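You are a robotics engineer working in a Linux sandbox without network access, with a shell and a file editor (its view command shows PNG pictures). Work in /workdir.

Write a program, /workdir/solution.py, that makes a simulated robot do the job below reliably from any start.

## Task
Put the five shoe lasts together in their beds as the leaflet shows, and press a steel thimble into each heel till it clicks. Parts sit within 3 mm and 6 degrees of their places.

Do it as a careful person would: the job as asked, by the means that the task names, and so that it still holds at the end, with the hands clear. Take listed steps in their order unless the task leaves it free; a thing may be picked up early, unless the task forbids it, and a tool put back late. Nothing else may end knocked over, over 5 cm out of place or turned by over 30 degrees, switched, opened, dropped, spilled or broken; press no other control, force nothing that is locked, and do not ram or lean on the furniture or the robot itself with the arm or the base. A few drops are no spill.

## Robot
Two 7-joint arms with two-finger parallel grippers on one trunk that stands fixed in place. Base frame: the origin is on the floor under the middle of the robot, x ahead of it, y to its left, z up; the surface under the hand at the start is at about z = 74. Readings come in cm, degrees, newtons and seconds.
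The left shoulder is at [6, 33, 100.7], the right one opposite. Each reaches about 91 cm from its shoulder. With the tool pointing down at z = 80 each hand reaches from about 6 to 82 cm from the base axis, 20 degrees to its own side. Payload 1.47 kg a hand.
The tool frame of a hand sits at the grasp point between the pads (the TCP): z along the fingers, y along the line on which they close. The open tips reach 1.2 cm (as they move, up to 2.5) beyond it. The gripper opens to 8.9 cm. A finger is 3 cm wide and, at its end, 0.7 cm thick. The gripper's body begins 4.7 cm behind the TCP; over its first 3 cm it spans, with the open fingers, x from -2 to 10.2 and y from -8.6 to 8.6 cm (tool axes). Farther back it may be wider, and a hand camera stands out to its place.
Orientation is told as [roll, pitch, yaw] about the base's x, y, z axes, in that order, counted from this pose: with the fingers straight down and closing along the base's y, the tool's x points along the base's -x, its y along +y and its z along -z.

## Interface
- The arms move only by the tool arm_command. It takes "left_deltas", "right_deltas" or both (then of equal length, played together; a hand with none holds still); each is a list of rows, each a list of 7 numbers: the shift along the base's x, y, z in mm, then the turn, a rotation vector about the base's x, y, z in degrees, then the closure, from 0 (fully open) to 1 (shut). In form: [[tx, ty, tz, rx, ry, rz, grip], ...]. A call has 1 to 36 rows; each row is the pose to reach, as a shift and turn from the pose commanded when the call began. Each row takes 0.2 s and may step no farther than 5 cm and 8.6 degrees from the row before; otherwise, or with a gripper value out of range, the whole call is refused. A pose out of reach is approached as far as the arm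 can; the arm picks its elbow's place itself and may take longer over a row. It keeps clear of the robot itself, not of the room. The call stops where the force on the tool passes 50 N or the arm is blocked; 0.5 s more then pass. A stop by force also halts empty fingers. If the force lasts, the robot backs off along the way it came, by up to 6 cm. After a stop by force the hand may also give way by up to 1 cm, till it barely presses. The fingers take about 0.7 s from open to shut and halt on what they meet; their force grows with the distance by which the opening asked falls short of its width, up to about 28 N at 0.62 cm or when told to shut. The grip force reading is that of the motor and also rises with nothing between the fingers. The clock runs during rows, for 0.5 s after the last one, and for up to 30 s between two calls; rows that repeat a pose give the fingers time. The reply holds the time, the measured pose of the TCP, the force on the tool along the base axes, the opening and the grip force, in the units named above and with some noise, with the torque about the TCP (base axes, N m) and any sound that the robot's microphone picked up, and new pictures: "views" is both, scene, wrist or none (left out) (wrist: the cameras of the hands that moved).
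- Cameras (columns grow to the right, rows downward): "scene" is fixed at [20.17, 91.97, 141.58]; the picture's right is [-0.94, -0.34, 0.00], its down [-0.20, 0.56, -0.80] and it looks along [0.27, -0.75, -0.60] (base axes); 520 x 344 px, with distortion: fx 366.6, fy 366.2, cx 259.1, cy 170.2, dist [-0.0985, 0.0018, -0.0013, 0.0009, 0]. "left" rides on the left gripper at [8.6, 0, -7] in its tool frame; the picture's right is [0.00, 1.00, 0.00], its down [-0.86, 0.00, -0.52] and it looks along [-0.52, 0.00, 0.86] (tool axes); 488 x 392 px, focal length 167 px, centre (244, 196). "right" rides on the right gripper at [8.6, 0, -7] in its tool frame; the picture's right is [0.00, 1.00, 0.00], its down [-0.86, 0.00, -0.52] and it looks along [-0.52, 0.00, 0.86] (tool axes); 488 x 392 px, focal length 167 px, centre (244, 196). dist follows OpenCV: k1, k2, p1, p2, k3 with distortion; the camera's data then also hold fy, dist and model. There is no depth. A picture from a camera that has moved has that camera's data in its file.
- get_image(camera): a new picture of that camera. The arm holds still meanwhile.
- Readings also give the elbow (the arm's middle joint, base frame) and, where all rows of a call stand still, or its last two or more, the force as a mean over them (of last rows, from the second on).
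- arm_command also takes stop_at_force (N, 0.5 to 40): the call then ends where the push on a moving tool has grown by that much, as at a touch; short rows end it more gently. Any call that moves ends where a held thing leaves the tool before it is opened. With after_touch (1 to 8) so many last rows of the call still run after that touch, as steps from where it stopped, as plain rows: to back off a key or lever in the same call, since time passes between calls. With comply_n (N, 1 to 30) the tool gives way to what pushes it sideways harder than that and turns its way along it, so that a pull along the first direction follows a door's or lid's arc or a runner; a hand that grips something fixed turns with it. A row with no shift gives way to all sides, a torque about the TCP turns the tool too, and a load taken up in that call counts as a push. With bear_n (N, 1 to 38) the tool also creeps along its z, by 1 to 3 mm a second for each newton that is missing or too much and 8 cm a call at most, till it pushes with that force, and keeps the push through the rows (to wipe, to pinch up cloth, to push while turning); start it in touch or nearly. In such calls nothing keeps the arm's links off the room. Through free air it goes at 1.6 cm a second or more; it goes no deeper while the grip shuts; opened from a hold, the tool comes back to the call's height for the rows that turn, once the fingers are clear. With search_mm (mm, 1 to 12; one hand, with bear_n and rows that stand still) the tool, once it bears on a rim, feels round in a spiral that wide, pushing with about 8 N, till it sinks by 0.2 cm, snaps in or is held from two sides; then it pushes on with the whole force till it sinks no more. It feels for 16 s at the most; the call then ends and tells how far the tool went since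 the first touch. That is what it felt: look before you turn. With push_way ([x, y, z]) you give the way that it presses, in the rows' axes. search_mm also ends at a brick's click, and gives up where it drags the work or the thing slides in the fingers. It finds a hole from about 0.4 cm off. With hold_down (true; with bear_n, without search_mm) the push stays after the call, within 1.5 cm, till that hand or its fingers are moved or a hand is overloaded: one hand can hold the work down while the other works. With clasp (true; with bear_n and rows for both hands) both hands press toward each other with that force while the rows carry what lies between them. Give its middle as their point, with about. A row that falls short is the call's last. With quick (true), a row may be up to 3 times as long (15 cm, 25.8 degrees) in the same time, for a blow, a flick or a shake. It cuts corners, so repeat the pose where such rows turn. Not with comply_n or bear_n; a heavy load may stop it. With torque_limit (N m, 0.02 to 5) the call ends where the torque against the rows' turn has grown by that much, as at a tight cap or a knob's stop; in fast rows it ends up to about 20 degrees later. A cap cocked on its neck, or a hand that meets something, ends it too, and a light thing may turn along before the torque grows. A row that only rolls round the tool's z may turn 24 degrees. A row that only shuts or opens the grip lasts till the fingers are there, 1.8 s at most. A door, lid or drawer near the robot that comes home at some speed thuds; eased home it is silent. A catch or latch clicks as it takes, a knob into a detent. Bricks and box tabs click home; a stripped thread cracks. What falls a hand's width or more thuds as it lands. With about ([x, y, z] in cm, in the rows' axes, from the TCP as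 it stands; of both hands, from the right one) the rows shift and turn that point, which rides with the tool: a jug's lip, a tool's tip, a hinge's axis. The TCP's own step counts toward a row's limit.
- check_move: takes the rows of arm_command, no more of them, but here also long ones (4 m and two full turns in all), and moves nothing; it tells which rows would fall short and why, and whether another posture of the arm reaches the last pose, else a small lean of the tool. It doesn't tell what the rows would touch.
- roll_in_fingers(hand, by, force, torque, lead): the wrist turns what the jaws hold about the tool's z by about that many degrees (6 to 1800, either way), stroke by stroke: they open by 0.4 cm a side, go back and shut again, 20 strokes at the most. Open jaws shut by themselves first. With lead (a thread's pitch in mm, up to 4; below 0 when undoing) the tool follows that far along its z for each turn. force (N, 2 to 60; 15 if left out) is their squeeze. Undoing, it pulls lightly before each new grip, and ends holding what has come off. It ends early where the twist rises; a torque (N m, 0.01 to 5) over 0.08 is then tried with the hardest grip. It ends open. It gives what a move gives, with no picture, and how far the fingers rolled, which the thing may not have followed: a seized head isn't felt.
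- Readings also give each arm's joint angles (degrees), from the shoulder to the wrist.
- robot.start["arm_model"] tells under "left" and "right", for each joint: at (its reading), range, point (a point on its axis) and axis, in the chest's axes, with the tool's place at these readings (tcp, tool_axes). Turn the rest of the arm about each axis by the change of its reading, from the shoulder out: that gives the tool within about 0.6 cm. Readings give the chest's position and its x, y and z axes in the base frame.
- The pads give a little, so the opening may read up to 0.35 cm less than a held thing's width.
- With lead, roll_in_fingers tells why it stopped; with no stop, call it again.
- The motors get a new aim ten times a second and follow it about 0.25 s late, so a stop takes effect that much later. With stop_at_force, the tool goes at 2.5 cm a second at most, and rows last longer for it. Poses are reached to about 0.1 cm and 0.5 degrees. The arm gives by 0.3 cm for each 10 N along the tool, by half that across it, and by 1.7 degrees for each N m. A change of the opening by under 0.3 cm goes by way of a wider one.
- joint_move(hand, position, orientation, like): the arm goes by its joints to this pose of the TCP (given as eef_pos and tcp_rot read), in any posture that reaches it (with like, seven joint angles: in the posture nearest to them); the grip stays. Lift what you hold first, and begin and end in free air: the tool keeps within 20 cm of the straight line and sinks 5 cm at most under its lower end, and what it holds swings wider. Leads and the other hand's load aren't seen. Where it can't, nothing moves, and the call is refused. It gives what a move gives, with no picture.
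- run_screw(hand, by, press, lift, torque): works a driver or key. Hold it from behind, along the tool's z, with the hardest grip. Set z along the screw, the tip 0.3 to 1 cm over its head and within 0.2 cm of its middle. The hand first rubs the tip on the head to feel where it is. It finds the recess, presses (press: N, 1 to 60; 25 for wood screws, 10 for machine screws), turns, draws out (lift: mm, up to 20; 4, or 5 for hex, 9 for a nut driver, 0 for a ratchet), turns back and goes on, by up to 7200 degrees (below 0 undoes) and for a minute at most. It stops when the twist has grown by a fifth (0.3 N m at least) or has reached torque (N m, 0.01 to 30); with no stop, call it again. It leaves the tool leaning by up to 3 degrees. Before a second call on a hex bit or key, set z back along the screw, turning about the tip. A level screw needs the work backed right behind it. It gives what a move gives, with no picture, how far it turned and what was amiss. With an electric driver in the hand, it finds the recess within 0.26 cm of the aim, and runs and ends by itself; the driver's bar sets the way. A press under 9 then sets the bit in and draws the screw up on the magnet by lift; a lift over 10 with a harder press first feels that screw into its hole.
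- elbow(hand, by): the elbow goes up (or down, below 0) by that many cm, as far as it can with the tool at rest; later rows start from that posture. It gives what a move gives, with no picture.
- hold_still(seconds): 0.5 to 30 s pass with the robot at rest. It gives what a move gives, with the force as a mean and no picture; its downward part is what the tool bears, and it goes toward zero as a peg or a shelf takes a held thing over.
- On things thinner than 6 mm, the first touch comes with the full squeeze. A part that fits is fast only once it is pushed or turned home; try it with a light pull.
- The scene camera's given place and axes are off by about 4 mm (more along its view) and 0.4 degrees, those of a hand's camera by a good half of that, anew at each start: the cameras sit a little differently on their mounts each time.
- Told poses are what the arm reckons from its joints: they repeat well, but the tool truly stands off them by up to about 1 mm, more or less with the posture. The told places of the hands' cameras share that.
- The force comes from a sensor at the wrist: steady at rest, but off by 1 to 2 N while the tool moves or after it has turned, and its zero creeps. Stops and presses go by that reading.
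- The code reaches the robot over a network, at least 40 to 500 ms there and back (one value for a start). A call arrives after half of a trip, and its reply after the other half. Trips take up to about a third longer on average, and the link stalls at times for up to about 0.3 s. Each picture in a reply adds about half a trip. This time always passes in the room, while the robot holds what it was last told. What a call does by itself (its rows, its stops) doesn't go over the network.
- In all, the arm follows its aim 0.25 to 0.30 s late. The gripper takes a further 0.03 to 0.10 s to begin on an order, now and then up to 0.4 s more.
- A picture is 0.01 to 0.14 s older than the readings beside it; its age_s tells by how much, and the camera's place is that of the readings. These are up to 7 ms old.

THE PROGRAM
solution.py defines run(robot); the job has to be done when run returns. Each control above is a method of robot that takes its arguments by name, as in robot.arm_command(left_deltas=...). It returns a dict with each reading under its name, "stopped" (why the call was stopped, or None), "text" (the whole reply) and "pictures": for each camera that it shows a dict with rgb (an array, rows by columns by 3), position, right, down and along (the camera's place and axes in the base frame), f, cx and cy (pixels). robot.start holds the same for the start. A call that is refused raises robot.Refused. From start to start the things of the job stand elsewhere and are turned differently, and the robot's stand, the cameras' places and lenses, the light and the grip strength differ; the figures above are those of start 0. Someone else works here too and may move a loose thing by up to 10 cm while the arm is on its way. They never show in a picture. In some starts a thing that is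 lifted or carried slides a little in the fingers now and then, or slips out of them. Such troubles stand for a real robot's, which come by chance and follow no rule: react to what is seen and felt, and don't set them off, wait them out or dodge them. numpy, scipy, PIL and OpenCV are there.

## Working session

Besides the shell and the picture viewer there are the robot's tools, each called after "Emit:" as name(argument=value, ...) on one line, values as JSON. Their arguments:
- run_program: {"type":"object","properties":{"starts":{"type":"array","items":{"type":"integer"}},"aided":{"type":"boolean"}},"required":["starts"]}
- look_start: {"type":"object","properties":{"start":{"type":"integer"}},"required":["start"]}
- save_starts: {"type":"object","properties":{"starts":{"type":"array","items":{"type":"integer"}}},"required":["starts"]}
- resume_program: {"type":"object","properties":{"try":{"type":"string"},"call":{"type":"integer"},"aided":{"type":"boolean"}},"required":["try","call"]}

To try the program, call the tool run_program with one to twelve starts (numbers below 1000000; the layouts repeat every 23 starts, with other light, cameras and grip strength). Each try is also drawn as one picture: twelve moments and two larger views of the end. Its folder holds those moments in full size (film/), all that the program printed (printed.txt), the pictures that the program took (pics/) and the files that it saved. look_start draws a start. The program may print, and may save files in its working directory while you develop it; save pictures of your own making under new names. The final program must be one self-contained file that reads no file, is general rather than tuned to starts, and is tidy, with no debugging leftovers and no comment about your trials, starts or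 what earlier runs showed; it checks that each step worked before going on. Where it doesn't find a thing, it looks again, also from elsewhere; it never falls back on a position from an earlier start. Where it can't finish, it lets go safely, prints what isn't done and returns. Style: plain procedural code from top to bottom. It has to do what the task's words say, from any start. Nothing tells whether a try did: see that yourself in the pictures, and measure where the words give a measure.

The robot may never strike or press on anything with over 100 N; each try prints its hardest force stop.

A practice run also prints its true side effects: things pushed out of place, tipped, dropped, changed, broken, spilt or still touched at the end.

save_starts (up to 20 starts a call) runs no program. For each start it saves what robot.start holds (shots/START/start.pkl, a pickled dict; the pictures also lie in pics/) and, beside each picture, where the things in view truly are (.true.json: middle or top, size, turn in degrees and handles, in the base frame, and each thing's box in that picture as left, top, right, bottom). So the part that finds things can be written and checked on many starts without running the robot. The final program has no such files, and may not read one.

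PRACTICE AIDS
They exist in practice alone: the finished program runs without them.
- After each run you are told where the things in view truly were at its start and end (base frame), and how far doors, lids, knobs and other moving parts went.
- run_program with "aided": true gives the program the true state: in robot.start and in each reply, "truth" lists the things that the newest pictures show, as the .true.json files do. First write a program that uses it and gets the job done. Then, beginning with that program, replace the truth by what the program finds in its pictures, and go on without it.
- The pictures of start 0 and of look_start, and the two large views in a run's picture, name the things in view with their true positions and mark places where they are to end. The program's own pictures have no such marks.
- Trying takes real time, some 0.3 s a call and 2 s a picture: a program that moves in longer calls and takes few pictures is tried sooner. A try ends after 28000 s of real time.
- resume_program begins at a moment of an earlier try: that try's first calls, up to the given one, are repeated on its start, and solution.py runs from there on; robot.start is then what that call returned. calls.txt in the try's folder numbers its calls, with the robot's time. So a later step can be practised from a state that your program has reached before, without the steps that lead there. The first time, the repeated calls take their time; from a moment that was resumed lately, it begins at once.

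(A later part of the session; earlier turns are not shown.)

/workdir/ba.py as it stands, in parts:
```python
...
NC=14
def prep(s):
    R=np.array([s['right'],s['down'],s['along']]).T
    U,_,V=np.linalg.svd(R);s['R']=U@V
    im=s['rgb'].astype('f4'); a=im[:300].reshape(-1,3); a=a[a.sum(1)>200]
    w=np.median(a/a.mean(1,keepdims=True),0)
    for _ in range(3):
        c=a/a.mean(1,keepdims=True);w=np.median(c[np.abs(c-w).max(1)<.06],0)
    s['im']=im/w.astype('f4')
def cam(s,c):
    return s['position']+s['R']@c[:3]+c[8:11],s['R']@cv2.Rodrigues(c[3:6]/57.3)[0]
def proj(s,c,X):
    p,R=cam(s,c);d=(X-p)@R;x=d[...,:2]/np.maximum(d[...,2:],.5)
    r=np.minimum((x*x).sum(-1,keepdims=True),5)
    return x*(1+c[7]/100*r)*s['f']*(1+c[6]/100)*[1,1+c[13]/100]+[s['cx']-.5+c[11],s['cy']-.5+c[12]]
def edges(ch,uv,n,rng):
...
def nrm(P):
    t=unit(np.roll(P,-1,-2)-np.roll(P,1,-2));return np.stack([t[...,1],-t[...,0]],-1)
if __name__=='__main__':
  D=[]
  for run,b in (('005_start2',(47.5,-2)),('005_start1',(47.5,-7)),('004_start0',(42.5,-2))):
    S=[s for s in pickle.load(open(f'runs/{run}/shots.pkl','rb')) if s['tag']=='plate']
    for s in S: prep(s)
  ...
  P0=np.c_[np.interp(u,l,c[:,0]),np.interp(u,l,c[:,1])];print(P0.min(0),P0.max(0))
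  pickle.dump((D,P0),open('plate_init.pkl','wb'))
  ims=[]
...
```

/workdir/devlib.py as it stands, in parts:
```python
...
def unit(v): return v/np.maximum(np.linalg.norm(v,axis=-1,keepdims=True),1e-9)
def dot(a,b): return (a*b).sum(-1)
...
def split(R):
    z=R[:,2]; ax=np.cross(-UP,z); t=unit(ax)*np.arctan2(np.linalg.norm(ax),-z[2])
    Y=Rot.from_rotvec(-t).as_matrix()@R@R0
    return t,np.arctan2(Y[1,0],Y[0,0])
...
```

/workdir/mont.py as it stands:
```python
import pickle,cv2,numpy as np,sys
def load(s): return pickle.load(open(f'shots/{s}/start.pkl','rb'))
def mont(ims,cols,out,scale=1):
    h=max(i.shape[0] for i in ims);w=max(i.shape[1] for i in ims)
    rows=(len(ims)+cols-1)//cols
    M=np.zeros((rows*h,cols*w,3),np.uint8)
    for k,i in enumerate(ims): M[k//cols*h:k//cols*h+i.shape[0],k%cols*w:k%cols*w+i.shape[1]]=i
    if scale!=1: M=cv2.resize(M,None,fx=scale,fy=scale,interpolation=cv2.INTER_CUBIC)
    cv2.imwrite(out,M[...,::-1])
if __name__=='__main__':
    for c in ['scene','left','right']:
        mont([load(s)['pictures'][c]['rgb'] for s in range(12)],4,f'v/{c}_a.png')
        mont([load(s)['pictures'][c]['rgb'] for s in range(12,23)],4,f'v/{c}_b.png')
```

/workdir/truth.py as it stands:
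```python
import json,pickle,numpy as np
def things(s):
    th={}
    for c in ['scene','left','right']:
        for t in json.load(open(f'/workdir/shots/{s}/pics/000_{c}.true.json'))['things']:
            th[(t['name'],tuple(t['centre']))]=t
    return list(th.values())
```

View /workdir/v/a.png

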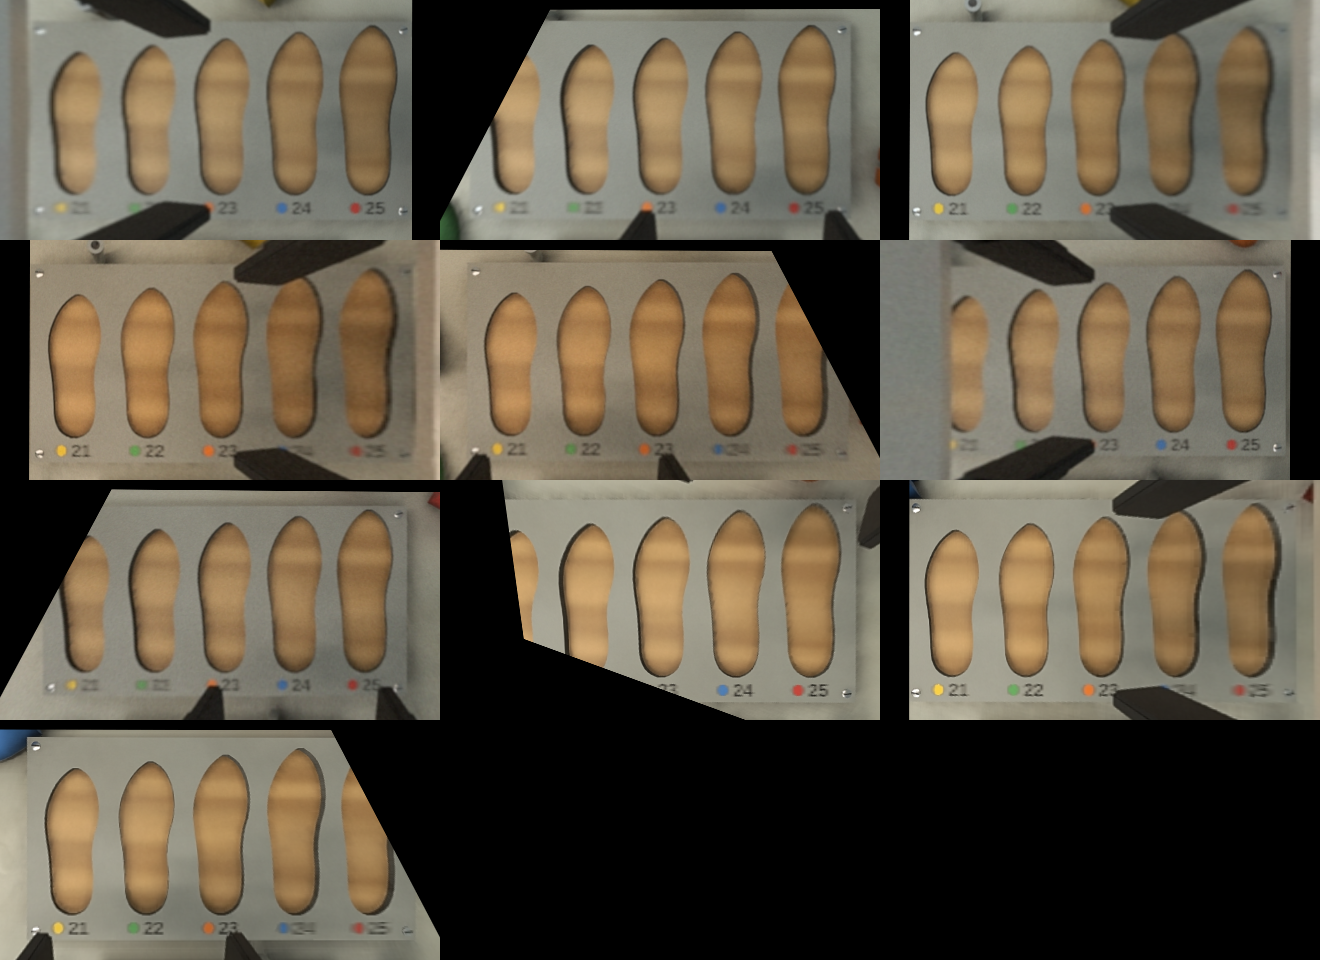

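```bash
cd /workdir; cat > ba2.py <<'E'
from ba import *
D,P0=pickle.load(open('plate_init.pkl','rb'))
N0=nrm(P0); P0=P0-[9,0]
cams=sorted({(i,s['cam']) for i,(S,b) in enumerate(D) for s in S})
def outline(g):
    pitch,top,depth,kl,kw=g[:5];B=P0+N0*g[5:53,None]
    return np.array([B*[1+kl*k,1+kw*k]+[0,-pitch*k] for k in range(-2,3)])
def unpack(x):
    g=x[:53];pl=x[53:53+3*len(D)].reshape(-1,3);C=dict(zip(cams,x[53+3*len(D):].reshape(-1,NC+1)));return g,pl,C
def world(g,pl,b):
    O=outline(g);a=np.radians(pl[2]);R=np.array([[np.cos(a),-np.sin(a)],[np.sin(a),np.cos(a)]])
    O=O@R.T+pl[:2]+b+[9,0];return O.reshape(-1,2),nrm(O).reshape(-1,2)
x=np.r_[7.2,75.8,.5,1/23,.027,np.zeros(48),np.zeros(3*len(D)),np.zeros((NC+1)*len(cams))]
sig=np.array([.3,.3,.4,.3,.3,.3,3,.5,.1,.1,.1,2,2,.3,.3])
for it,rng in enumerate((9,6,4,3,2,2)):
    g,pl,C=unpack(x);obs=[]
    for i,(S,b) in enumerate(D):
        O,N=world(g,pl[i],b)
        for s in S:
            c=C[i,s['cam']];low=dot(s['position'][:2]-O,N)<0
            X=np.c_[O,g[1]-g[2]*low];uv=proj(s,c,X);t=unit(proj(s,c,X+.01*np.c_[-N[:,1],N[:,0],0*low])-uv)
            n=np.c_[t[:,1],-t[:,0]];n*=np.sign(dot(n,proj(s,c,X+.01*np.c_[N,0*low])-uv))[:,None]
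            ch=s['im'][...,0]-s['im'][...,2]
            dark=cv2.dilate(cv2.morphologyEx((s['im'].max(2)<55).astype('u1'),cv2.MORPH_OPEN,np.ones((9,9))),np.ones((7,7)))
            ch[dark>0]=np.nan
            q,a,bb,ok=edges(ch,uv,n,rng);ok&=(a-bb>18)
            obs.append((i,s,low,ok,q[ok],n[ok]))
    def res(x):
        g,pl,C=unpack(x);W=[world(g,pl[i],D[i][1])[0] for i in range(len(D))]
        r=[dot(proj(s,C[i,s['cam']],np.c_[W[i],g[1]-g[2]*low][ok])-q,n)+C[i,s['cam']][-1] for i,s,low,ok,q,n in obs]
        return np.concatenate(r+[c/sig*.5 for c in C.values()])
    x=least_squares(res,x,loss='soft_l1',f_scale=.4 if it>1 else 1.5,max_nfev=8).x
    print(it,np.median(np.abs(res(x))),len(res(x)))
g,pl,C=unpack(x);print(g[:5],pl)
for k,c in C.items():print(k,c)
O=outline(g);print(O.min(1),O.max(1))
for i,s,low,ok,q,n in obs:
    r=dot(proj(s,C[i,s['cam']],np.c_[world(g,pl[i],D[i][1])[0],g[1]-g[2]*low][ok])-q,n)+C[i,s['cam']][-1]
    m=abs(r)<1;print(i,s['cam'][0],ok.sum(),'%.2f'%np.median(abs(r)),np.linalg.lstsq(n[m],r[m],rcond=None)[0],end=' | ')
pickle.dump((g,pl,C,O),open('plate_fit.pkl','wb'))
E
time python3 ba2.py
```

```text
0 0.31108220919007534 4200
1 0.2336095293137822 4331
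2 0.22400892263256694 4419
3 0.22626145244726126 4523
4 0.23351291381864997 4720
5 0.23415295890966698 4847
[ 7.407 75.772  0.43   0.042  0.024] [[-0.148  0.012  0.147]
 [-0.078  0.008  0.049]
 [ 0.026 -1.539  0.101]]
(0, 'left') [ 0.028  0.046 -0.1   -0.157  0.027 -0.072  0.42  -0.251  0.021 -0.037  0.012  0.004  0.217  0.158  0.423]
(0, 'right') [ 0.329 -0.184 -0.076 -0.241 -0.091 -0.07   0.411 -0.545 -0.023  0.038  0.008 -0.138  0.275  0.351  0.754]
(1, 'left') [-0.038  0.101 -0.678 -0.188 -0.118  0.119 -0.539 -0.441  0.027 -0.088  0.02  -0.025  0.151 -0.102  0.499]
(1, 'right') [ 0.062  0.008  0.463  0.147  0.022  0.09  -0.726 -0.332 -0.03   0.09  -0.02  -0.231 -0.139  0.058  0.633]
(2, 'right') [-0.105 -0.035  0.065  0.306  0.221 -0.179 -0.642  0.227 -0.     0.569 -0.02  -0.852  0.374  1.19   0.968]
[[ -0.367  12.154]
 [ -0.384   4.682]
 [ -0.4    -2.791]
 [ -0.417 -10.263]
 [ -0.434 -17.735]] [[ 14.02   17.411]
 [ 14.66   10.069]
 [ 15.301   2.727]
 [ 15.942  -4.615]
 [ 16.583 -11.958]]
0 l 240 0.18 [-0.009 -0.068] | 0 l 144 0.13 [-0.105  0.053] | 0 l 226 0.18 [0.024 0.056] | 0 l 224 0.15 [-0.01   0.061] | 0 l 236 0.16 [-0.032 -0.001] | 0 r 140 0.30 [ 0.025 -0.177] | 0 r 233 0.28 [-0.102  0.005] | 0 r 221 0.29 [0.117 0.069] | 0 r 224 0.28 [-0.095  0.078] | 0 r 237 0.27 [ 0.116 -0.043] | 1 l 228 0.22 [0.067 0.04 ] | 1 l 144 0.19 [-0.119 -0.113] | 1 l 232 0.22 [0.002 0.007] | 1 l 226 0.20 [ 0.007 -0.031] | 1 r 200 0.21 [-0.01   0.155] | 1 r 141 0.21 [ 0.031 -0.021] | 1 r 230 0.20 [-0.008  0.091] | 1 r 225 0.26 [0.085 0.223] | 1 r 221 0.24 [-0.054  0.101] | 1 r 240 0.28 [-0.152 -0.147] | 2 r 87 0.57 [0.05  0.299] | 2 r 51 0.51 [ 0.369 -0.176] | 2 r 32 0.65 [-0.265  0.043] | 2 r 40 0.40 [-0.171  0.005] | 2 r 79 0.67 [ 0.332 -0.397] | 2 r 88 0.62 [ 0.167 -0.288] | 2 r 92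 0.49 [-0.028 -0.256] | 2 r 91 0.45 [-0.058  0.061] | 
real	0m10.061s
user	0m14.700s
sys	0m0.167s
```

```bash
cd /workdir; python3 - <<'E'
from ba import *
from truth import things
ims=[]
for run,st in (('005_start2',2),('005_start1',1)):
    S=pickle.load(open(f'runs/{run}/shots.pkl','rb'));T={t['name']:t for t in things(st)}
    seen=set()
    for s in S:
        if s['tag'] in T and s['tag'] not in seen:
            seen.add(s['tag']);u,v=proj(s,np.zeros(NC),np.array(T[s['tag']]['centre'])).astype(int) if not prep(s) else 0
            c=s['im'][v-50:v+50,u-50:u+50]
            if len(seen)%2: ims+= [np.clip(c,0,255).astype('u1'),np.repeat(np.clip((c.max(2)-c.min(2))*1.4,0,255).astype('u1')[...,None],3,2)]
mont([cv2.resize(i,None,fx=4,fy=4,interpolation=0) for i in ims[:12]],4,'v/a.png')
# colour statistics on all starts
from mont import load
st={}
for k in range(23):
    P=load(k)['pictures']
    for c in('left','right'):
        s=P[c];prep(s);hsv=cv2.cvtColor(s['im'],cv2.COLOR_RGB2HSV)
        for t in things(k):
            if 'steel' in t['name']:continue
            X=np.array(t['centre'])+([0,2.3,.8] if 'block' in t['name'] else [0,0,-1])
            u,v=proj(s,np.zeros(NC),X).astype(int)
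            if 5<u<480 and 5<v<220: st.setdefault(t['name'].split()[0],[]).append(np.median(np.c_[(hsv[v-2:v+3,u-2:u+3,0].ravel()+60)%360-60,hsv[v-2:v+3,u-2:u+3,1:].reshape(-1,2)],0))
for k,v in st.items(): print(k,len(v),np.percentile(v,[3,50,97],axis=0).T.round(2).tolist())
E
```

```text
yellow 42 [[43.65, 45.92, 48.16], [0.6, 0.74, 0.77], [130.57, 183.05, 255.36]]
green 53 [[109.38, 119.89, 126.84], [0.32, 0.41, 0.46], [81.3, 130.9, 190.71]]
orange 42 [[21.3, 22.32, 24.47], [0.57, 0.74, 0.79], [118.53, 192.3, 265.56]]
blue 30 [[214.24, 215.94, 216.96], [0.53, 0.63, 0.69], [95.56, 147.15, 195.74]]
red 50 [[1.42, 2.51, 4.2], [0.59, 0.66, 0.7], [120.08, 159.69, 215.15]]
thimble 42 [[30.13, 31.86, 33.77], [0.37, 0.42, 0.47], [143.2, 183.29, 248.85]]
shoe 1 [[30.66, 30.66, 30.66], [0.44, 0.44, 0.44], [122.96, 122.96, 122.96]]
beeswax 1 [[47.55, 47.55, 47.55], [0.69, 0.69, 0.69], [225.08, 225.08, 225.08]]
```

View /workdir/v/a.png

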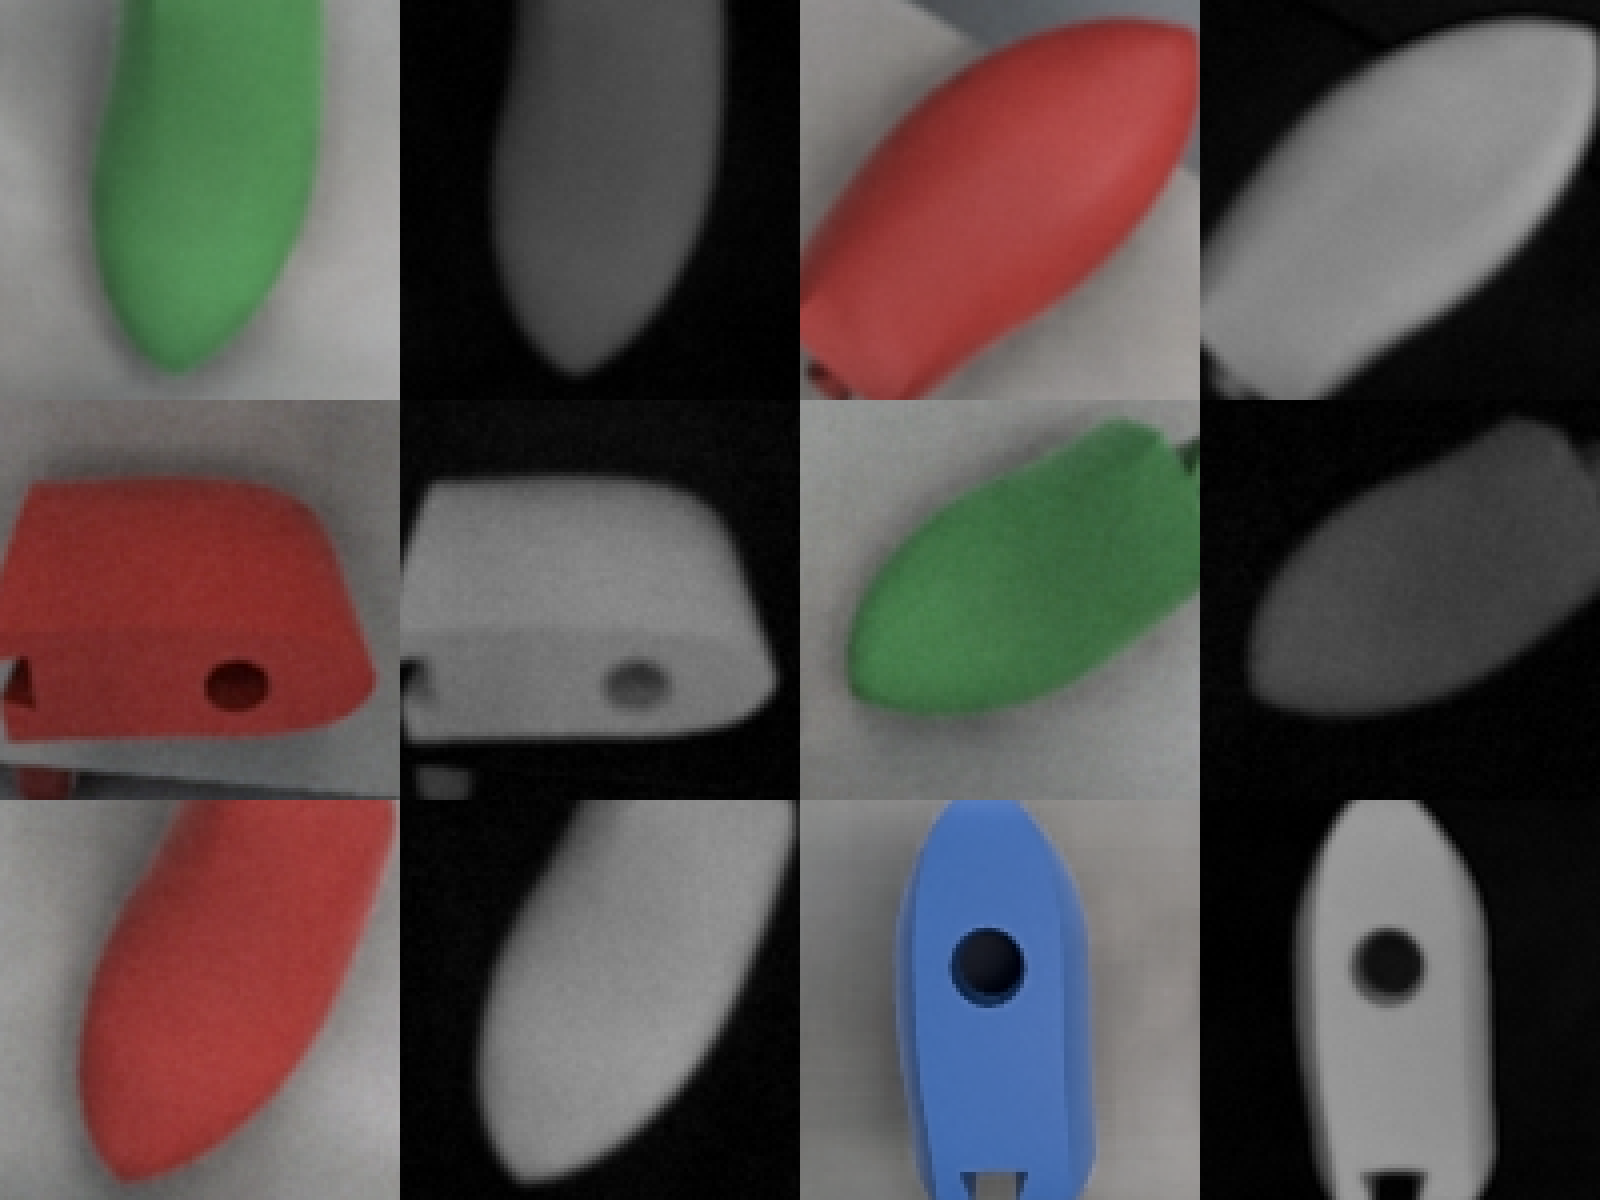

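```bash
cd /workdir; cat > shape.py <<'E'
from ba import *
from truth import things
from scipy.interpolate import CubicSpline
COL=['yellow','green','orange','blue','red'];HUE=dict(zip(COL,(46,120,22,216,2.5)))
def chroma(im): return np.stack([im[...,0]-(im[...,1]+im[...,2])/2,(im[...,1]-im[...,2])*.866],-1)
def channel(s,col):
    c=chroma(s['im']);a=np.radians(HUE[col])
    ch=np.maximum(c@[np.cos(a),np.sin(a)]-1.5*abs(c@[-np.sin(a),np.cos(a)]),0).astype('f4')
    other=(np.linalg.norm(c,axis=-1)>.3*s['im'].max(2))&(np.linalg.norm(c,axis=-1)>20)&(ch<.62*np.linalg.norm(c,axis=-1))
    ch[cv2.erode(other.astype('u1'),np.ones((2,2)))>0]=np.nan
    ch[215:,:190]=np.nan;ch[215:,298:]=np.nan
    return ch
def ups(n,k): return CubicSpline(np.arange(n),np.eye(n),bc_type='natural')(np.linspace(0,n-1,(n-1)*k+1))
TS={'forepart':np.array([0,.08,.2,.36,.54,.71,.85,.945,.99,1.]),'heel':np.array([0,.25,.5,.7,.85,.945,.99,1.])}
HS=np.array([0,.07,.25,.5,.76,.94,1.])
def size(kind,k): return ((14+.7*k)*(.58 if kind=='forepart' else -.42),(5.2+.15*k)/5.5)
def grid(kind,tab,k):
    L,W=size(kind,k);T=TS[kind];n=len(T);m=len(HS)
    A=tab[:n*(m+3)].reshape(n,m+3);ex=tab[n*(m+3):]
    yc,zb,zt,w=A[:,:1],A[:,1:2],A[:,2:3],A[:,3:]
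    x=L*T[:,None]*(1-ex[:m]/8);z=zb+(zt-zb)*HS
    half=lambda sg:np.einsum('ai,bj,ijk->abk',ups(n,2),ups(m,2),np.stack([x,(yc+sg*w)*W,z],-1))
    G=np.concatenate([half(1),half(-1)[:,::-1]],1)
    if kind=='heel': return [G[::-1]]
    y0,w0,w1,z0,z1,z2,dp=ex[m:]
    ring=lambda x,w,zz:[[x,y0+w,z0],[x,y0+w,z1*.33],[x,y0+w,z1*.66],[x,y0+w,z1],[x,y0+.1,zz],[x,y0-.1,zz],[x,y0-w,z1],[x,y0-w,z1*.66],[x,y0-w,z1*.33],[x,y0-w,z0]]
    return [G,np.array([ring(-dp,w1,z2),ring(0,w0,z2)])]
def topo(Gs):
    F=[];o=0
    for G in Gs:
        n,m=G.shape[:2];I=o+np.arange(n*m).reshape(n,m);J=np.roll(I,-1,1);o+=n*m
        F+=list(np.stack([I[:-1],J[:-1],J[1:],I[1:]],-1).reshape(-1,4))+[I[0,::-1],I[-1]]
    E={}
    for i,f in enumerate(F):
        for a,b in zip(f,np.roll(f,-1)): E[a,b]=i
    return F,np.array([(a,b,i,E[b,a]) for (a,b),i in E.items()])
def verts(Gs): return np.concatenate([G.reshape(-1,3) for G in Gs])
def contour(uv,F,E):
    a,b=uv[E[:,0]],uv[E[:,1]];area=np.bincount(E[:,2],a[:,0]*b[:,1]-a[:,1]*b[:,0]);front=area<0
    e=E[front[E[:,2]]&~front[E[:,3]]];a,b=uv[e[:,0]],uv[e[:,1]]
    ln=np.linalg.norm(b-a,axis=1);cl=np.cumsum(ln);u=np.arange(.5,cl[-1],2.5);i=np.searchsorted(cl,u);f=((cl[i]-u)/ln[i])[:,None]
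    t=unit(b-a)[i];n=np.c_[-t[:,1],t[:,0]];p=a[i]*f+b[i]*(1-f)
    q=p+.3*n
    da,db=a[None]-q[:,None],b[None]-q[:,None]
    wind=np.arctan2(da[...,0]*db[...,1]-da[...,1]*db[...,0],dot(da,db)).sum(1)
    ok=abs(wind)<3
    return e[i][ok,:2],f[ok],p[ok],n[ok]
def pose(p,V):
    return V@Rot.from_euler('z',p[2],degrees=True).as_matrix().T+[p[0],p[1],74]
if __name__=='__main__':
  g,pl,C0,O=pickle.load(open('plate_fit.pkl','rb'))
  prof=np.array([.82,.95,1,.92,.75,.62,.55])
  TAB={}
  for kind,hand in (('forepart','left'),('heel','right')):
    T=TS[kind];n=len(T);m=len(HS)
    if kind=='forepart':
        A=np.c_[0*T,np.interp(T,[0,.5,1],[0,0,.7]),np.interp(T,[0,.5,.9,1],[5.5,3,2.3,1.7]),np.interp(T,[0,.4,.7,.9,1],[2.2,2.75,2.3,1.3,.2])[:,None]*prof]
        tab=np.r_[A.ravel(),np.zeros(m),0,.35,.55,.3,4.3,5,.8]
    else:
        A=np.c_[0*T,0*T,0*T+5.6,np.interp(T,[0,.5,.7,.9,1],[2.2,2.1,2,1.4,.2])[:,None]*prof];tab=np.r_[A.ravel(),np.zeros(m)]
    F,E=topo(grid(kind,tab,2));objs=[];P=[];cams=[]
    for i,(run,st) in enumerate((('005_start2',2),('005_start1',1))):
        S=pickle.load(open(f'runs/{run}/shots.pkl','rb'));cams.append(C0[i,hand][:NC].copy())
        for t in things(st):
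            V=[s for s in S if s['tag']==t['name']]
            if V and kind in t['name']:
                col=t['name'].split()[0];k=COL.index(col);a=t['yaw']+90;L=size(kind,k)[0]-(.8 if kind=='forepart' else 0)
                for s in V: prep(s);s['ch']=channel(s,col)
                objs.append((i,k,V,t));P.append([*(np.array(t['centre'][:2])-L/2*np.array([np.cos(a/57.3),np.sin(a/57.3)])),a])
    P=np.array(P);P0=P.copy();cams=np.array(cams);c0=cams.copy();tab0=tab.copy();nt=len(tab);N=nt+P.size+cams.size
    I=np.arange(n*(m+3)).reshape(n,m+3);Rg=[]
    def reg(idx,co,w):
        r=np.zeros(N);r[idx]=np.array(co)*w;Rg.append(r)
    for a in range(n):
        for b in range(m+3):
            if 0<a<n-1: reg(I[a-1:a+2,b],[1,-2,1],5)
            if 3<b<m+2: reg(I[a,b-1:b+2],[1,-2,1],5)
    for j in range(nt): reg([j],[1],.7)
    reg([I[0,0]],[1],1000);reg([I[0,1]],[1],30)
    if kind=='heel':
        for a in range(n): reg([I[a,1]],[1],300);reg([I[a,2]],[1],300)
    for j,w in enumerate(np.tile([3,3,.3],len(P))): reg([nt+j],[1],w)
    for j,w in enumerate(np.tile(1/np.array([.05,.05,.05,.1,.1,.1,.3,.1,.1,.1,.1,.2,.2,.1]),2)): reg([nt+P.size+j],[1],w)
    Rg=np.array(Rg)
    for it,rng in enumerate((10,8,6,5,4,3,3,2,2,2,2,2)):
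        dV={}
        for k in {o[1] for o in objs}:
            V=verts(grid(kind,tab,k));dV[k]=V,np.stack([(verts(grid(kind,tab+1e-3*e,k))-V)*1e3 for e in np.eye(nt)],-1)
        H=Rg.T@Rg;gr=H@np.r_[tab-tab0,(P-P0).ravel(),(cams-c0).ravel()];rs=[];ims=[]
        for j,(i,k,Vs,t) in enumerate(objs):
            V,D=dV[k];rr=[]
            for s in Vs:
                e,f,p,nn=contour(proj(s,cams[i],pose(P[j],V)),F,E)
                q,a,b,ok=edges(s['ch'],p,nn,rng);ok&=(a-b>15)
                if j in(0,2) and len(ims)<24:
                    lo=p.mean(0).astype(int)-65;im=cv2.resize(cv2.getRectSubPix(s['rgb'],(130,130),tuple(map(float,lo+64.5))),None,fx=2.5,fy=2.5)
                    for x in p: cv2.circle(im,tuple(((x-lo+.5)*2.5).astype(int).tolist()),1,(255,255,255),-1)
                    ims.append(im[::-1,::-1])
                e,f,q,nn=e[ok],f[ok],q[ok],nn[ok];X=V[e[:,0]]*f+V[e[:,1]]*(1-f);DX=D[e[:,0]]*f[...,None]+D[e[:,1]]*(1-f[...,None])
                fn=lambda X,p,c:dot(proj(s,c,pose(p,X))-q,nn)
                r=fn(X,P[j],cams[i]);J=np.zeros((len(r),N))
                J[:,:nt]=np.einsum('an,nat->nt',np.array([(fn(X+1e-3*d,P[j],cams[i])-r)*1e3 for d in np.eye(3)]),DX)
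                for a,d in enumerate(np.eye(3)): J[:,nt+3*j+a]=(fn(X,P[j]+1e-3*d,cams[i])-r)*1e3
                for a,d in enumerate(np.eye(NC)): J[:,nt+P.size+NC*i+a]=(fn(X,P[j],cams[i]+1e-3*d)-r)*1e3
                w=1/(1+(r/(rng/4))**2);H+=J.T@(J*w[:,None]);gr+=J.T@(w*r);rr.append(r)
            rs.append(np.concatenate(rr))
        dx=-np.linalg.solve(H,gr);tab=tab+dx[:nt];P+=dx[nt:nt+P.size].reshape(P.shape);cams+=dx[nt+P.size:].reshape(cams.shape)
    print(kind,[(o[1],round(np.median(abs(r)),2),round(np.median(r),2)) for o,r in zip(objs,rs)])
    print(tab[:n*(m+3)].reshape(n,-1).round(2),tab[n*(m+3):]);print(np.array([[*(Rot.from_euler('z',-p[2],degrees=True).apply([*(p-p0)[:2],0])[:2]),p[2]-p0[2]] for p,p0 in zip(P,P0)]));print(cams)
    TAB[kind]=tab,P,cams,[(o[0],o[1],o[3]['name']) for o in objs];mont(ims,6,f'v/{kind}.png')
  pickle.dump(TAB,open('shape_fit.pkl','wb'))
E
time python3 shape.py
```

```text
forepart [(1, np.float64(0.26), np.float64(-0.06)), (2, np.float64(0.24), np.float64(0.1)), (4, np.float64(0.24), np.float64(-0.03)), (1, np.float64(0.34), np.float64(-0.08)), (2, np.float64(0.21), np.float64(0.05)), (4, np.float64(0.21), np.float64(-0.01))]
[[ 0.    0.    5.34  1.7   2.02  2.13  1.92  1.58  1.28  1.25]
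 [ 0.02 -0.01  5.23  1.82  2.08  2.21  2.01  1.64  1.29  1.1 ]
 [ 0.02 -0.    4.46  1.97  2.23  2.37  2.16  1.75  1.28  0.99]
 [-0.12  0.05  3.31  2.17  2.49  2.61  2.44  1.96  1.34  0.98]
 [-0.26  0.05  2.44  2.17  2.49  2.6   2.45  1.96  1.34  0.89]
 [-0.43  0.17  2.01  2.07  2.22  2.25  2.1   1.7   1.23  0.84]
 [-0.55  0.21  1.77  1.6   1.67  1.67  1.53  1.21  0.87  0.6 ]
 [-0.63  0.17  1.49  0.93  0.97  0.98  0.88  0.68  0.48  0.36]
 [-0.62  0.15  1.12  0.42  0.45  0.45  0.37  0.28  0.23  0.21]
 [-0.59  0.09  0.96  0.25  0.3   0.28  0.21  0.14  0.14  0.14]] [ 0.086  0.131  0.134  0.093  0.08   0.105  0.099 -0.199  0.222  0.568  0.289  3.771  5.084  0.75 ]
[[-0.044  0.136  0.284]
 [-0.043  0.18  -0.149]
 [ 0.064  0.157  0.32 ]
 [ 0.049  0.171  0.066]
 [-0.016  0.202  0.037]
 [ 0.002  0.177  0.148]]
[[ 0.034  0.083 -0.065 -0.114 -0.007 -0.1    0.301 -0.247  0.024 -0.046  0.026 -0.008  0.331  0.135]
 [-0.     0.112 -0.739 -0.23  -0.116 -0.003 -0.668 -0.454  0.029 -0.108  0.015 -0.028  0.113 -0.019]]
heel [(2, np.float64(0.25), np.float64(0.05)), (4, np.float64(0.24), np.float64(-0.0)), (0, np.float64(0.18), np.float64(-0.08)), (3, np.float64(0.19), np.float64(0.06))]
[[ 0.    0.    5.6   1.71  2.01  2.11  1.93  1.6   1.32  1.15]
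 [-0.12  0.    5.6   1.77  1.99  2.08  1.9   1.59  1.31  1.19]
 [-0.2   0.    5.6   1.74  1.98  2.08  1.89  1.57  1.31  1.18]
 [-0.19  0.    5.6   1.66  1.87  1.97  1.79  1.49  1.25  1.13]
 [-0.19  0.    5.6   1.38  1.56  1.64  1.48  1.23  1.02  0.96]
 [-0.19  0.    5.6   0.93  1.04  1.07  0.97  0.79  0.63  0.66]
 [-0.2   0.    5.6   0.45  0.48  0.48  0.43  0.33  0.27  0.23]
 [-0.15  0.    5.6   0.24  0.3   0.31  0.26  0.15  0.02 -0.12]] [ 0.072  0.049  0.053  0.036  0.038 -0.007  0.142]
[[-0.031  0.092  0.314]
 [ 0.008  0.11   0.016]
 [ 0.062  0.057 -0.137]
 [ 0.011  0.077 -0.188]]
[[ 0.335 -0.092 -0.139 -0.251 -0.146 -0.002 -0.272 -0.54  -0.015  0.05  -0.1   -0.058  0.263  0.24 ]
 [ 0.049  0.025  0.414  0.081  0.049  0.062 -0.799 -0.349 -0.037  0.09  -0.116 -0.285 -0.253 -0.014]]
real	0m21.511s
user	0m28.027s
sys	0m0.389s
```

View /workdir/v/forepart.png

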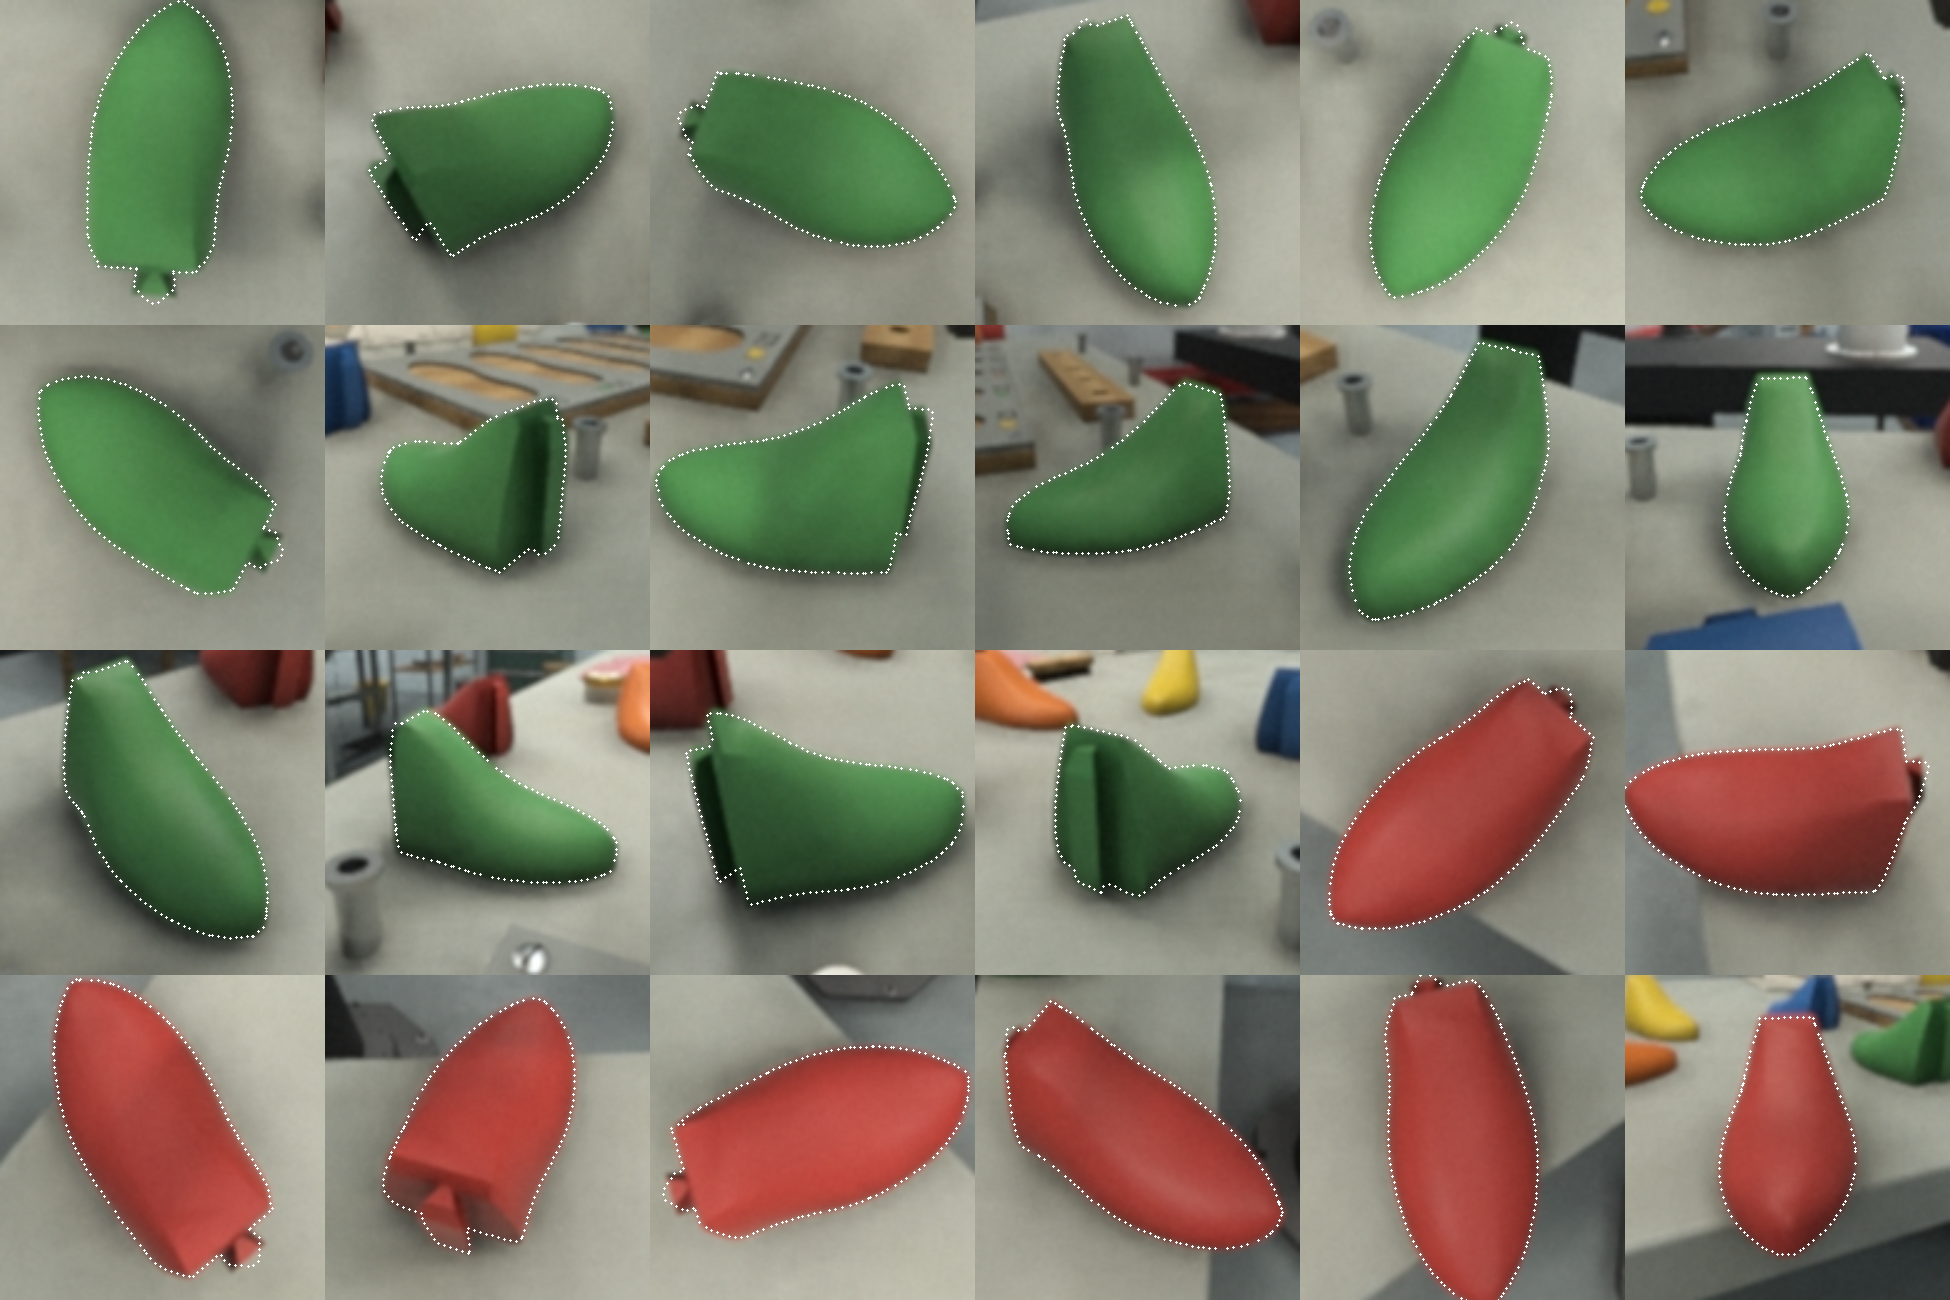

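```bash
cd /workdir; python3 - <<'E'
import re
s=open('ba.py').read()
s=s.replace("    s['im']=im/w.astype('f4')\n","    s['im']=im/w.astype('f4');s['lin']=(s['im']/150)**2.2*68\n")
open('ba.py','w').write(s)
s=open('ba2.py').read()
s=s.replace("ch=s['im'][...,0]-s['im'][...,2]","ch=s['lin'][...,0]-s['lin'][...,2]").replace("a-bb>18","a-bb>10").replace("N0=nrm(P0)","D[2]=(D[2][0],(42.5,3));[prep(s) for S,b in D for s in S];N0=nrm(P0)")
open('ba2.py','w').write(s)
s=open('shape.py').read()
s=s.replace("    ch[cv2.erode","    ch=(chroma(s['lin'])@[np.cos(a),np.sin(a)]).astype('f4')\n    ch[cv2.erode").replace("a-b>15","a-b>4")
open('shape.py','w').write(s)
E
python3 ba2.py; echo; python3 shape.py
```

```text
0 0.5018992499623143 5392
1 0.364905243225506 5519
2 0.2485981307540459 5532
3 0.28521245609292584 3462
4 0.16301624179571939 3637
5 0.1423247539141793 3747
[ 7.465 75.516  0.513  0.043  0.027] [[-2.251 -2.402 -0.558]
 [-2.192 -2.406 -0.637]
 [-2.455 -2.344 -0.555]]
(0, 'left') [-0.    -0.072 -0.343 -0.358  0.017 -0.089  2.456  0.204 -0.031 -0.048  0.003 -0.301  0.199  0.187 -0.116]
(0, 'right') [ 0.303  0.004  0.233  0.392 -0.105 -0.111 -0.798  0.13  -0.092  0.04  -0.02  -0.471  0.111 -0.335 -0.017]
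(1, 'left') [-0.011 -0.443 -0.422 -0.198 -0.095  0.045  0.384  0.135 -0.029 -0.087  0.363  0.163 -2.881  0.471 -0.087]
(1, 'right') [ 0.03  -0.073  0.389 -0.075  0.077 -0.     1.049  0.027 -0.09   0.08   0.058 -0.403  0.497 -0.039  0.003]
(2, 'right') [ 0.019 -0.103  0.273 -0.161 -0.139  0.151  1.349  0.069 -0.157 -0.013  0.09   0.268  0.346  0.1   -0.098]
[[ -0.089  13.62 ]
 [ -0.094   6.118]
 [ -0.098  -1.384]
 [ -0.102  -8.886]
 [ -0.106 -16.388]] [[16.617 19.978]
 [17.392 12.656]
 [18.167  5.333]
 [18.943 -1.989]
 [19.718 -9.312]]
0 l 163 0.15 [ 0.017 -0.024] | 0 l 102 0.19 [0.014 0.043] | 0 l 136 0.15 [0.04  0.043] | 0 l 157 0.15 [-0.009 -0.096] | 0 l 158 0.12 [0.129 0.007] | 0 r 93 0.21 [ 0.233 -0.036] | 0 r 159 0.15 [-0.152 -0.024] | 0 r 148 0.22 [0.075 0.131] | 0 r 153 0.18 [-0.061 -0.027] | 0 r 151 0.15 [-0.011  0.041] | 1 l 163 0.22 [0.008 0.078] | 1 l 102 0.18 [ 0.067 -0.098] | 1 l 151 0.18 [ 0.044 -0.012] | 1 l 158 0.18 [ 0.002 -0.053] | 1 r 128 0.12 [ 0.033 -0.111] | 1 r 93 0.11 [0.127 0.034] | 1 r 162 0.09 [0.007 0.032] | 1 r 149 0.13 [0.035 0.082] | 1 r 159 0.09 [-0.067  0.008] | 1 r 165 0.12 [-0.157 -0.051] | 2 r 94 0.10 [0.015 0.131] | 2 r 125 0.16 [ 0.098 -0.225] | 2 r 122 0.19 [-0.093  0.155] | 2 r 123 0.12 [-0.037  0.184] | 2 r 66 0.14 [-0.082  0.284] | 2 r 92 0.08 [ 0.032 -0.044] | 2 r 101 0.13 [-0.048 -0.014] | 2 r 99 0.12 [-0.038  0.008] | 
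forepart [(1, np.float64(0.25), np.float64(-0.03)), (2, np.float64(0.22), np.float64(0.01)), (4, np.float64(0.23), np.float64(-0.0)), (1, np.float64(0.31), np.float64(-0.08)), (2, np.float64(0.22), np.float64(0.06)), (4, np.float64(0.23), np.float64(0.01))]
[[ 0.    0.01  5.37  1.8   2.07  2.17  1.96  1.62  1.27  1.22]
 [ 0.03  0.31  5.33  2.07  2.19  2.22  2.    1.66  1.31  1.08]
 [ 0.02  0.51  4.6   2.32  2.37  2.34  2.12  1.74  1.26  0.94]
 [-0.1   0.63  3.52  2.65  2.64  2.57  2.33  1.82  1.26  0.91]
 [-0.25  0.63  2.66  2.65  2.62  2.55  2.28  1.76  1.18  0.8 ]
 [-0.41  0.54  2.22  2.28  2.27  2.2   1.99  1.56  1.09  0.74]
 [-0.53  0.57  1.97  1.7   1.66  1.6   1.41  1.1   0.76  0.5 ]
 [-0.6   0.76  1.7   0.93  0.9   0.82  0.73  0.57  0.4   0.27]
 [-0.59  1.03  1.39  0.27  0.26  0.21  0.17  0.11  0.11  0.14]
 [-0.56  1.05  1.19  0.04 -0.01 -0.08 -0.14 -0.14  0.01  0.22]] [ 0.06   0.075  0.06   0.098  0.119  0.22   0.187 -0.192 -0.612  0.583  0.197  2.555  5.13   0.776]
[[-0.124  0.112  0.341]
 [-0.073  0.13  -0.202]
 [ 0.051  0.172  0.226]
 [ 0.004  0.137 -0.031]
 [-0.038  0.235 -0.161]
 [-0.059  0.17  -0.   ]]
[[ 0.01  -0.039 -0.252 -0.276  0.003 -0.123  2.691  0.192 -0.018 -0.053  0.12  -0.26   0.279  0.136]
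 [-0.009 -0.211 -0.57  -0.048 -0.048  0.028 -0.341  0.103 -0.014 -0.107  0.137  0.113 -2.756  0.419]]
heel [(2, np.float64(0.21), np.float64(0.01)), (4, np.float64(0.23), np.float64(-0.02)), (0, np.float64(0.22), np.float64(0.03)), (3, np.float64(0.26), np.float64(-0.01))]
[[ 0.    0.    5.6   1.75  2.06  2.15  1.94  1.62  1.31  1.17]
 [-0.11  0.    5.6   1.61  2.01  2.1   1.9   1.54  1.31  1.2 ]
 [-0.19  0.    5.6   1.55  2.01  2.09  1.89  1.57  1.31  1.17]
 [-0.17  0.    5.6   1.56  1.9   1.99  1.8   1.49  1.23  1.13]
 [-0.18 -0.    5.6   1.42  1.59  1.66  1.5   1.23  1.02  0.96]
 [-0.18 -0.    5.6   0.94  1.08  1.12  1.02  0.82  0.65  0.66]
 [-0.19  0.    5.6   0.45  0.55  0.58  0.51  0.39  0.29  0.15]
 [-0.18  0.    5.6   0.27  0.36  0.41  0.36  0.25  0.06 -0.22]] [ 0.047  0.047  0.043  0.039  0.02  -0.007  0.15 ]
[[-0.036  0.153  0.431]
 [ 0.056  0.107  0.103]
 [ 0.071  0.015  0.169]
 [-0.025  0.06  -0.056]]
[[ 0.309 -0.022  0.158  0.343 -0.159 -0.034 -0.835  0.118 -0.073  0.052 -0.058 -0.396  0.045 -0.319]
 [ 0.034 -0.021  0.375 -0.022  0.081 -0.004  0.86   0.009 -0.09   0.081 -0.032 -0.395  0.488 -0.193]]
```

```bash
cd /workdir; python3 - <<'E'
s=open('ba2.py').read()
s=s.replace("ch=s['lin'][...,0]-s['lin'][...,2]","L=(s['im']/150)**GM*150/GM if it>2 else s['im'];ch=L[...,0]-L[...,2]").replace("from ba import *","from ba import *\nimport sys;GM=float(sys.argv[1])")
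s=s.replace("for c in C.values()])","for c in C.values()]+[g[5:53]*2,np.diff(g[5:53],2)*5])").replace("x=np.r_[7.2,75.8,.5,1/23","x=np.r_[7.4,75.8,.45,.7/15.7").replace("(9,6,4,3,2,2)","(9,6,4,3,2,1.5,1.5)")
s=s.replace("m=abs(r)<1;print(","m=abs(r)<1;0 and print(")
open('ba2.py','w').write(s)
E
for g in 1 1.5 2.2; do python3 ba2.py $g | tail -19; done
```

```text
5 0.20703762278577065 5547
6 0.20245583878965445 5492
[ 7.407 75.629  0.441  0.042  0.026] [[-0.228 -0.006  0.084]
 [-0.162 -0.012  0.012]
 [-0.387  0.161  0.124]]
(0, 'left') [ 0.028 -0.016 -0.489 -0.771  0.035 -0.086  3.14  -0.252  0.029 -0.043  0.019  0.015  2.03   0.163  0.536]
(0, 'right') [ 0.308 -0.037  0.012  0.01  -0.123 -0.067  0.608 -0.504 -0.029  0.043  0.003 -0.48   1.154 -0.173  0.808]
(1, 'left') [-0.072  0.102 -0.467 -0.093 -0.108  0.1   -0.974 -0.408  0.032 -0.092  0.019 -0.318  0.33  -0.174  0.625]
(1, 'right') [ 0.075 -0.291  1.416  1.09   0.067  0.041 -5.308 -0.201 -0.032  0.092 -0.023 -0.011 -4.974  0.609  0.733]
(2, 'right') [ 0.07  -0.071  1.316  0.678 -0.128  0.213 -6.976 -0.013  0.    -0.    -0.018 -0.442 -1.475  0.373  0.519]
[[ -0.27   12.206]
 [ -0.283   4.728]
 [ -0.295  -2.751]
 [ -0.308 -10.23 ]
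 [ -0.32  -17.709]] [[ 14.093  17.404]
 [ 14.742  10.068]
 [ 15.391   2.731]
 [ 16.04   -4.605]
 [ 16.69  -11.941]]
5 0.1456086740899745 5656
6 0.14434812657222085 5648
[ 7.405 75.719  0.48   0.042  0.026] [[-0.238 -0.014  0.074]
 [-0.164 -0.017  0.012]
 [-0.119  0.155  0.133]]
(0, 'left') [ 0.049  0.146 -0.214 -0.221  0.03  -0.086  1.037 -0.033  0.025 -0.044  0.016  0.211  1.296 -0.132  0.011]
(0, 'right') [ 0.343 -0.025  0.35   0.457 -0.128 -0.062 -2.052 -0.232 -0.025  0.044 -0.011 -0.185 -0.62  -0.24   0.191]
(1, 'left') [-0.014  0.151 -0.519  0.068 -0.112  0.076 -1.458 -0.119  0.035 -0.088  0.021  0.163 -0.19  -0.297  0.078]
(1, 'right') [ 0.071 -0.072  0.428  0.143  0.061  0.033 -0.545 -0.07  -0.035  0.088 -0.017 -0.027 -0.89   0.164  0.133]
(2, 'right') [ 0.052 -0.061  0.115 -0.131 -0.168  0.217  0.785 -0.014  0.    -0.    -0.008 -0.648 -2.219  0.384  0.044]
[[ -0.324  12.155]
 [ -0.339   4.676]
 [ -0.354  -2.803]
 [ -0.369 -10.282]
 [ -0.384 -17.76 ]] [[ 14.133  17.455]
 [ 14.788  10.123]
 [ 15.443   2.79 ]
 [ 16.098  -4.542]
 [ 16.752 -11.874]]
5 0.13766978608929017 5311
6 0.13762231708311237 5321
[ 7.403 75.614  0.509  0.042  0.027] [[-0.244 -0.014  0.105]
 [-0.175 -0.019  0.037]
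 [-0.255  0.093  0.151]]
(0, 'left') [ 0.046  0.009 -0.141 -0.088  0.008 -0.095  0.95   0.163  0.029 -0.045  0.008  0.109 -0.173  0.087 -0.092]
(0, 'right') [ 0.358 -0.122  0.158  0.32  -0.11  -0.089 -0.825  0.065 -0.029  0.045 -0.01   0.06  -0.971 -0.013  0.001]
(1, 'left') [-0.014 -0.011 -0.608  0.015 -0.114  0.066 -0.739  0.092  0.034 -0.087  0.016  0.156 -1.265 -0.042 -0.062]
(1, 'right') [ 0.071 -0.045  0.241 -0.108  0.073  0.006  0.955  0.021 -0.034  0.087 -0.014  0.012  0.37   0.052  0.01 ]
(2, 'right') [ 0.024 -0.047 -0.004 -0.261 -0.158  0.181  2.068  0.071 -0.    -0.    -0.    -0.218 -0.2    0.246 -0.078]
[[ -0.308  12.136]
 [ -0.322   4.657]
 [ -0.336  -2.821]
 [ -0.35  -10.3  ]
 [ -0.364 -17.778]] [[ 14.15   17.471]
 [ 14.801  10.144]
 [ 15.452   2.816]
 [ 16.103  -4.511]
 [ 16.754 -11.839]]
```

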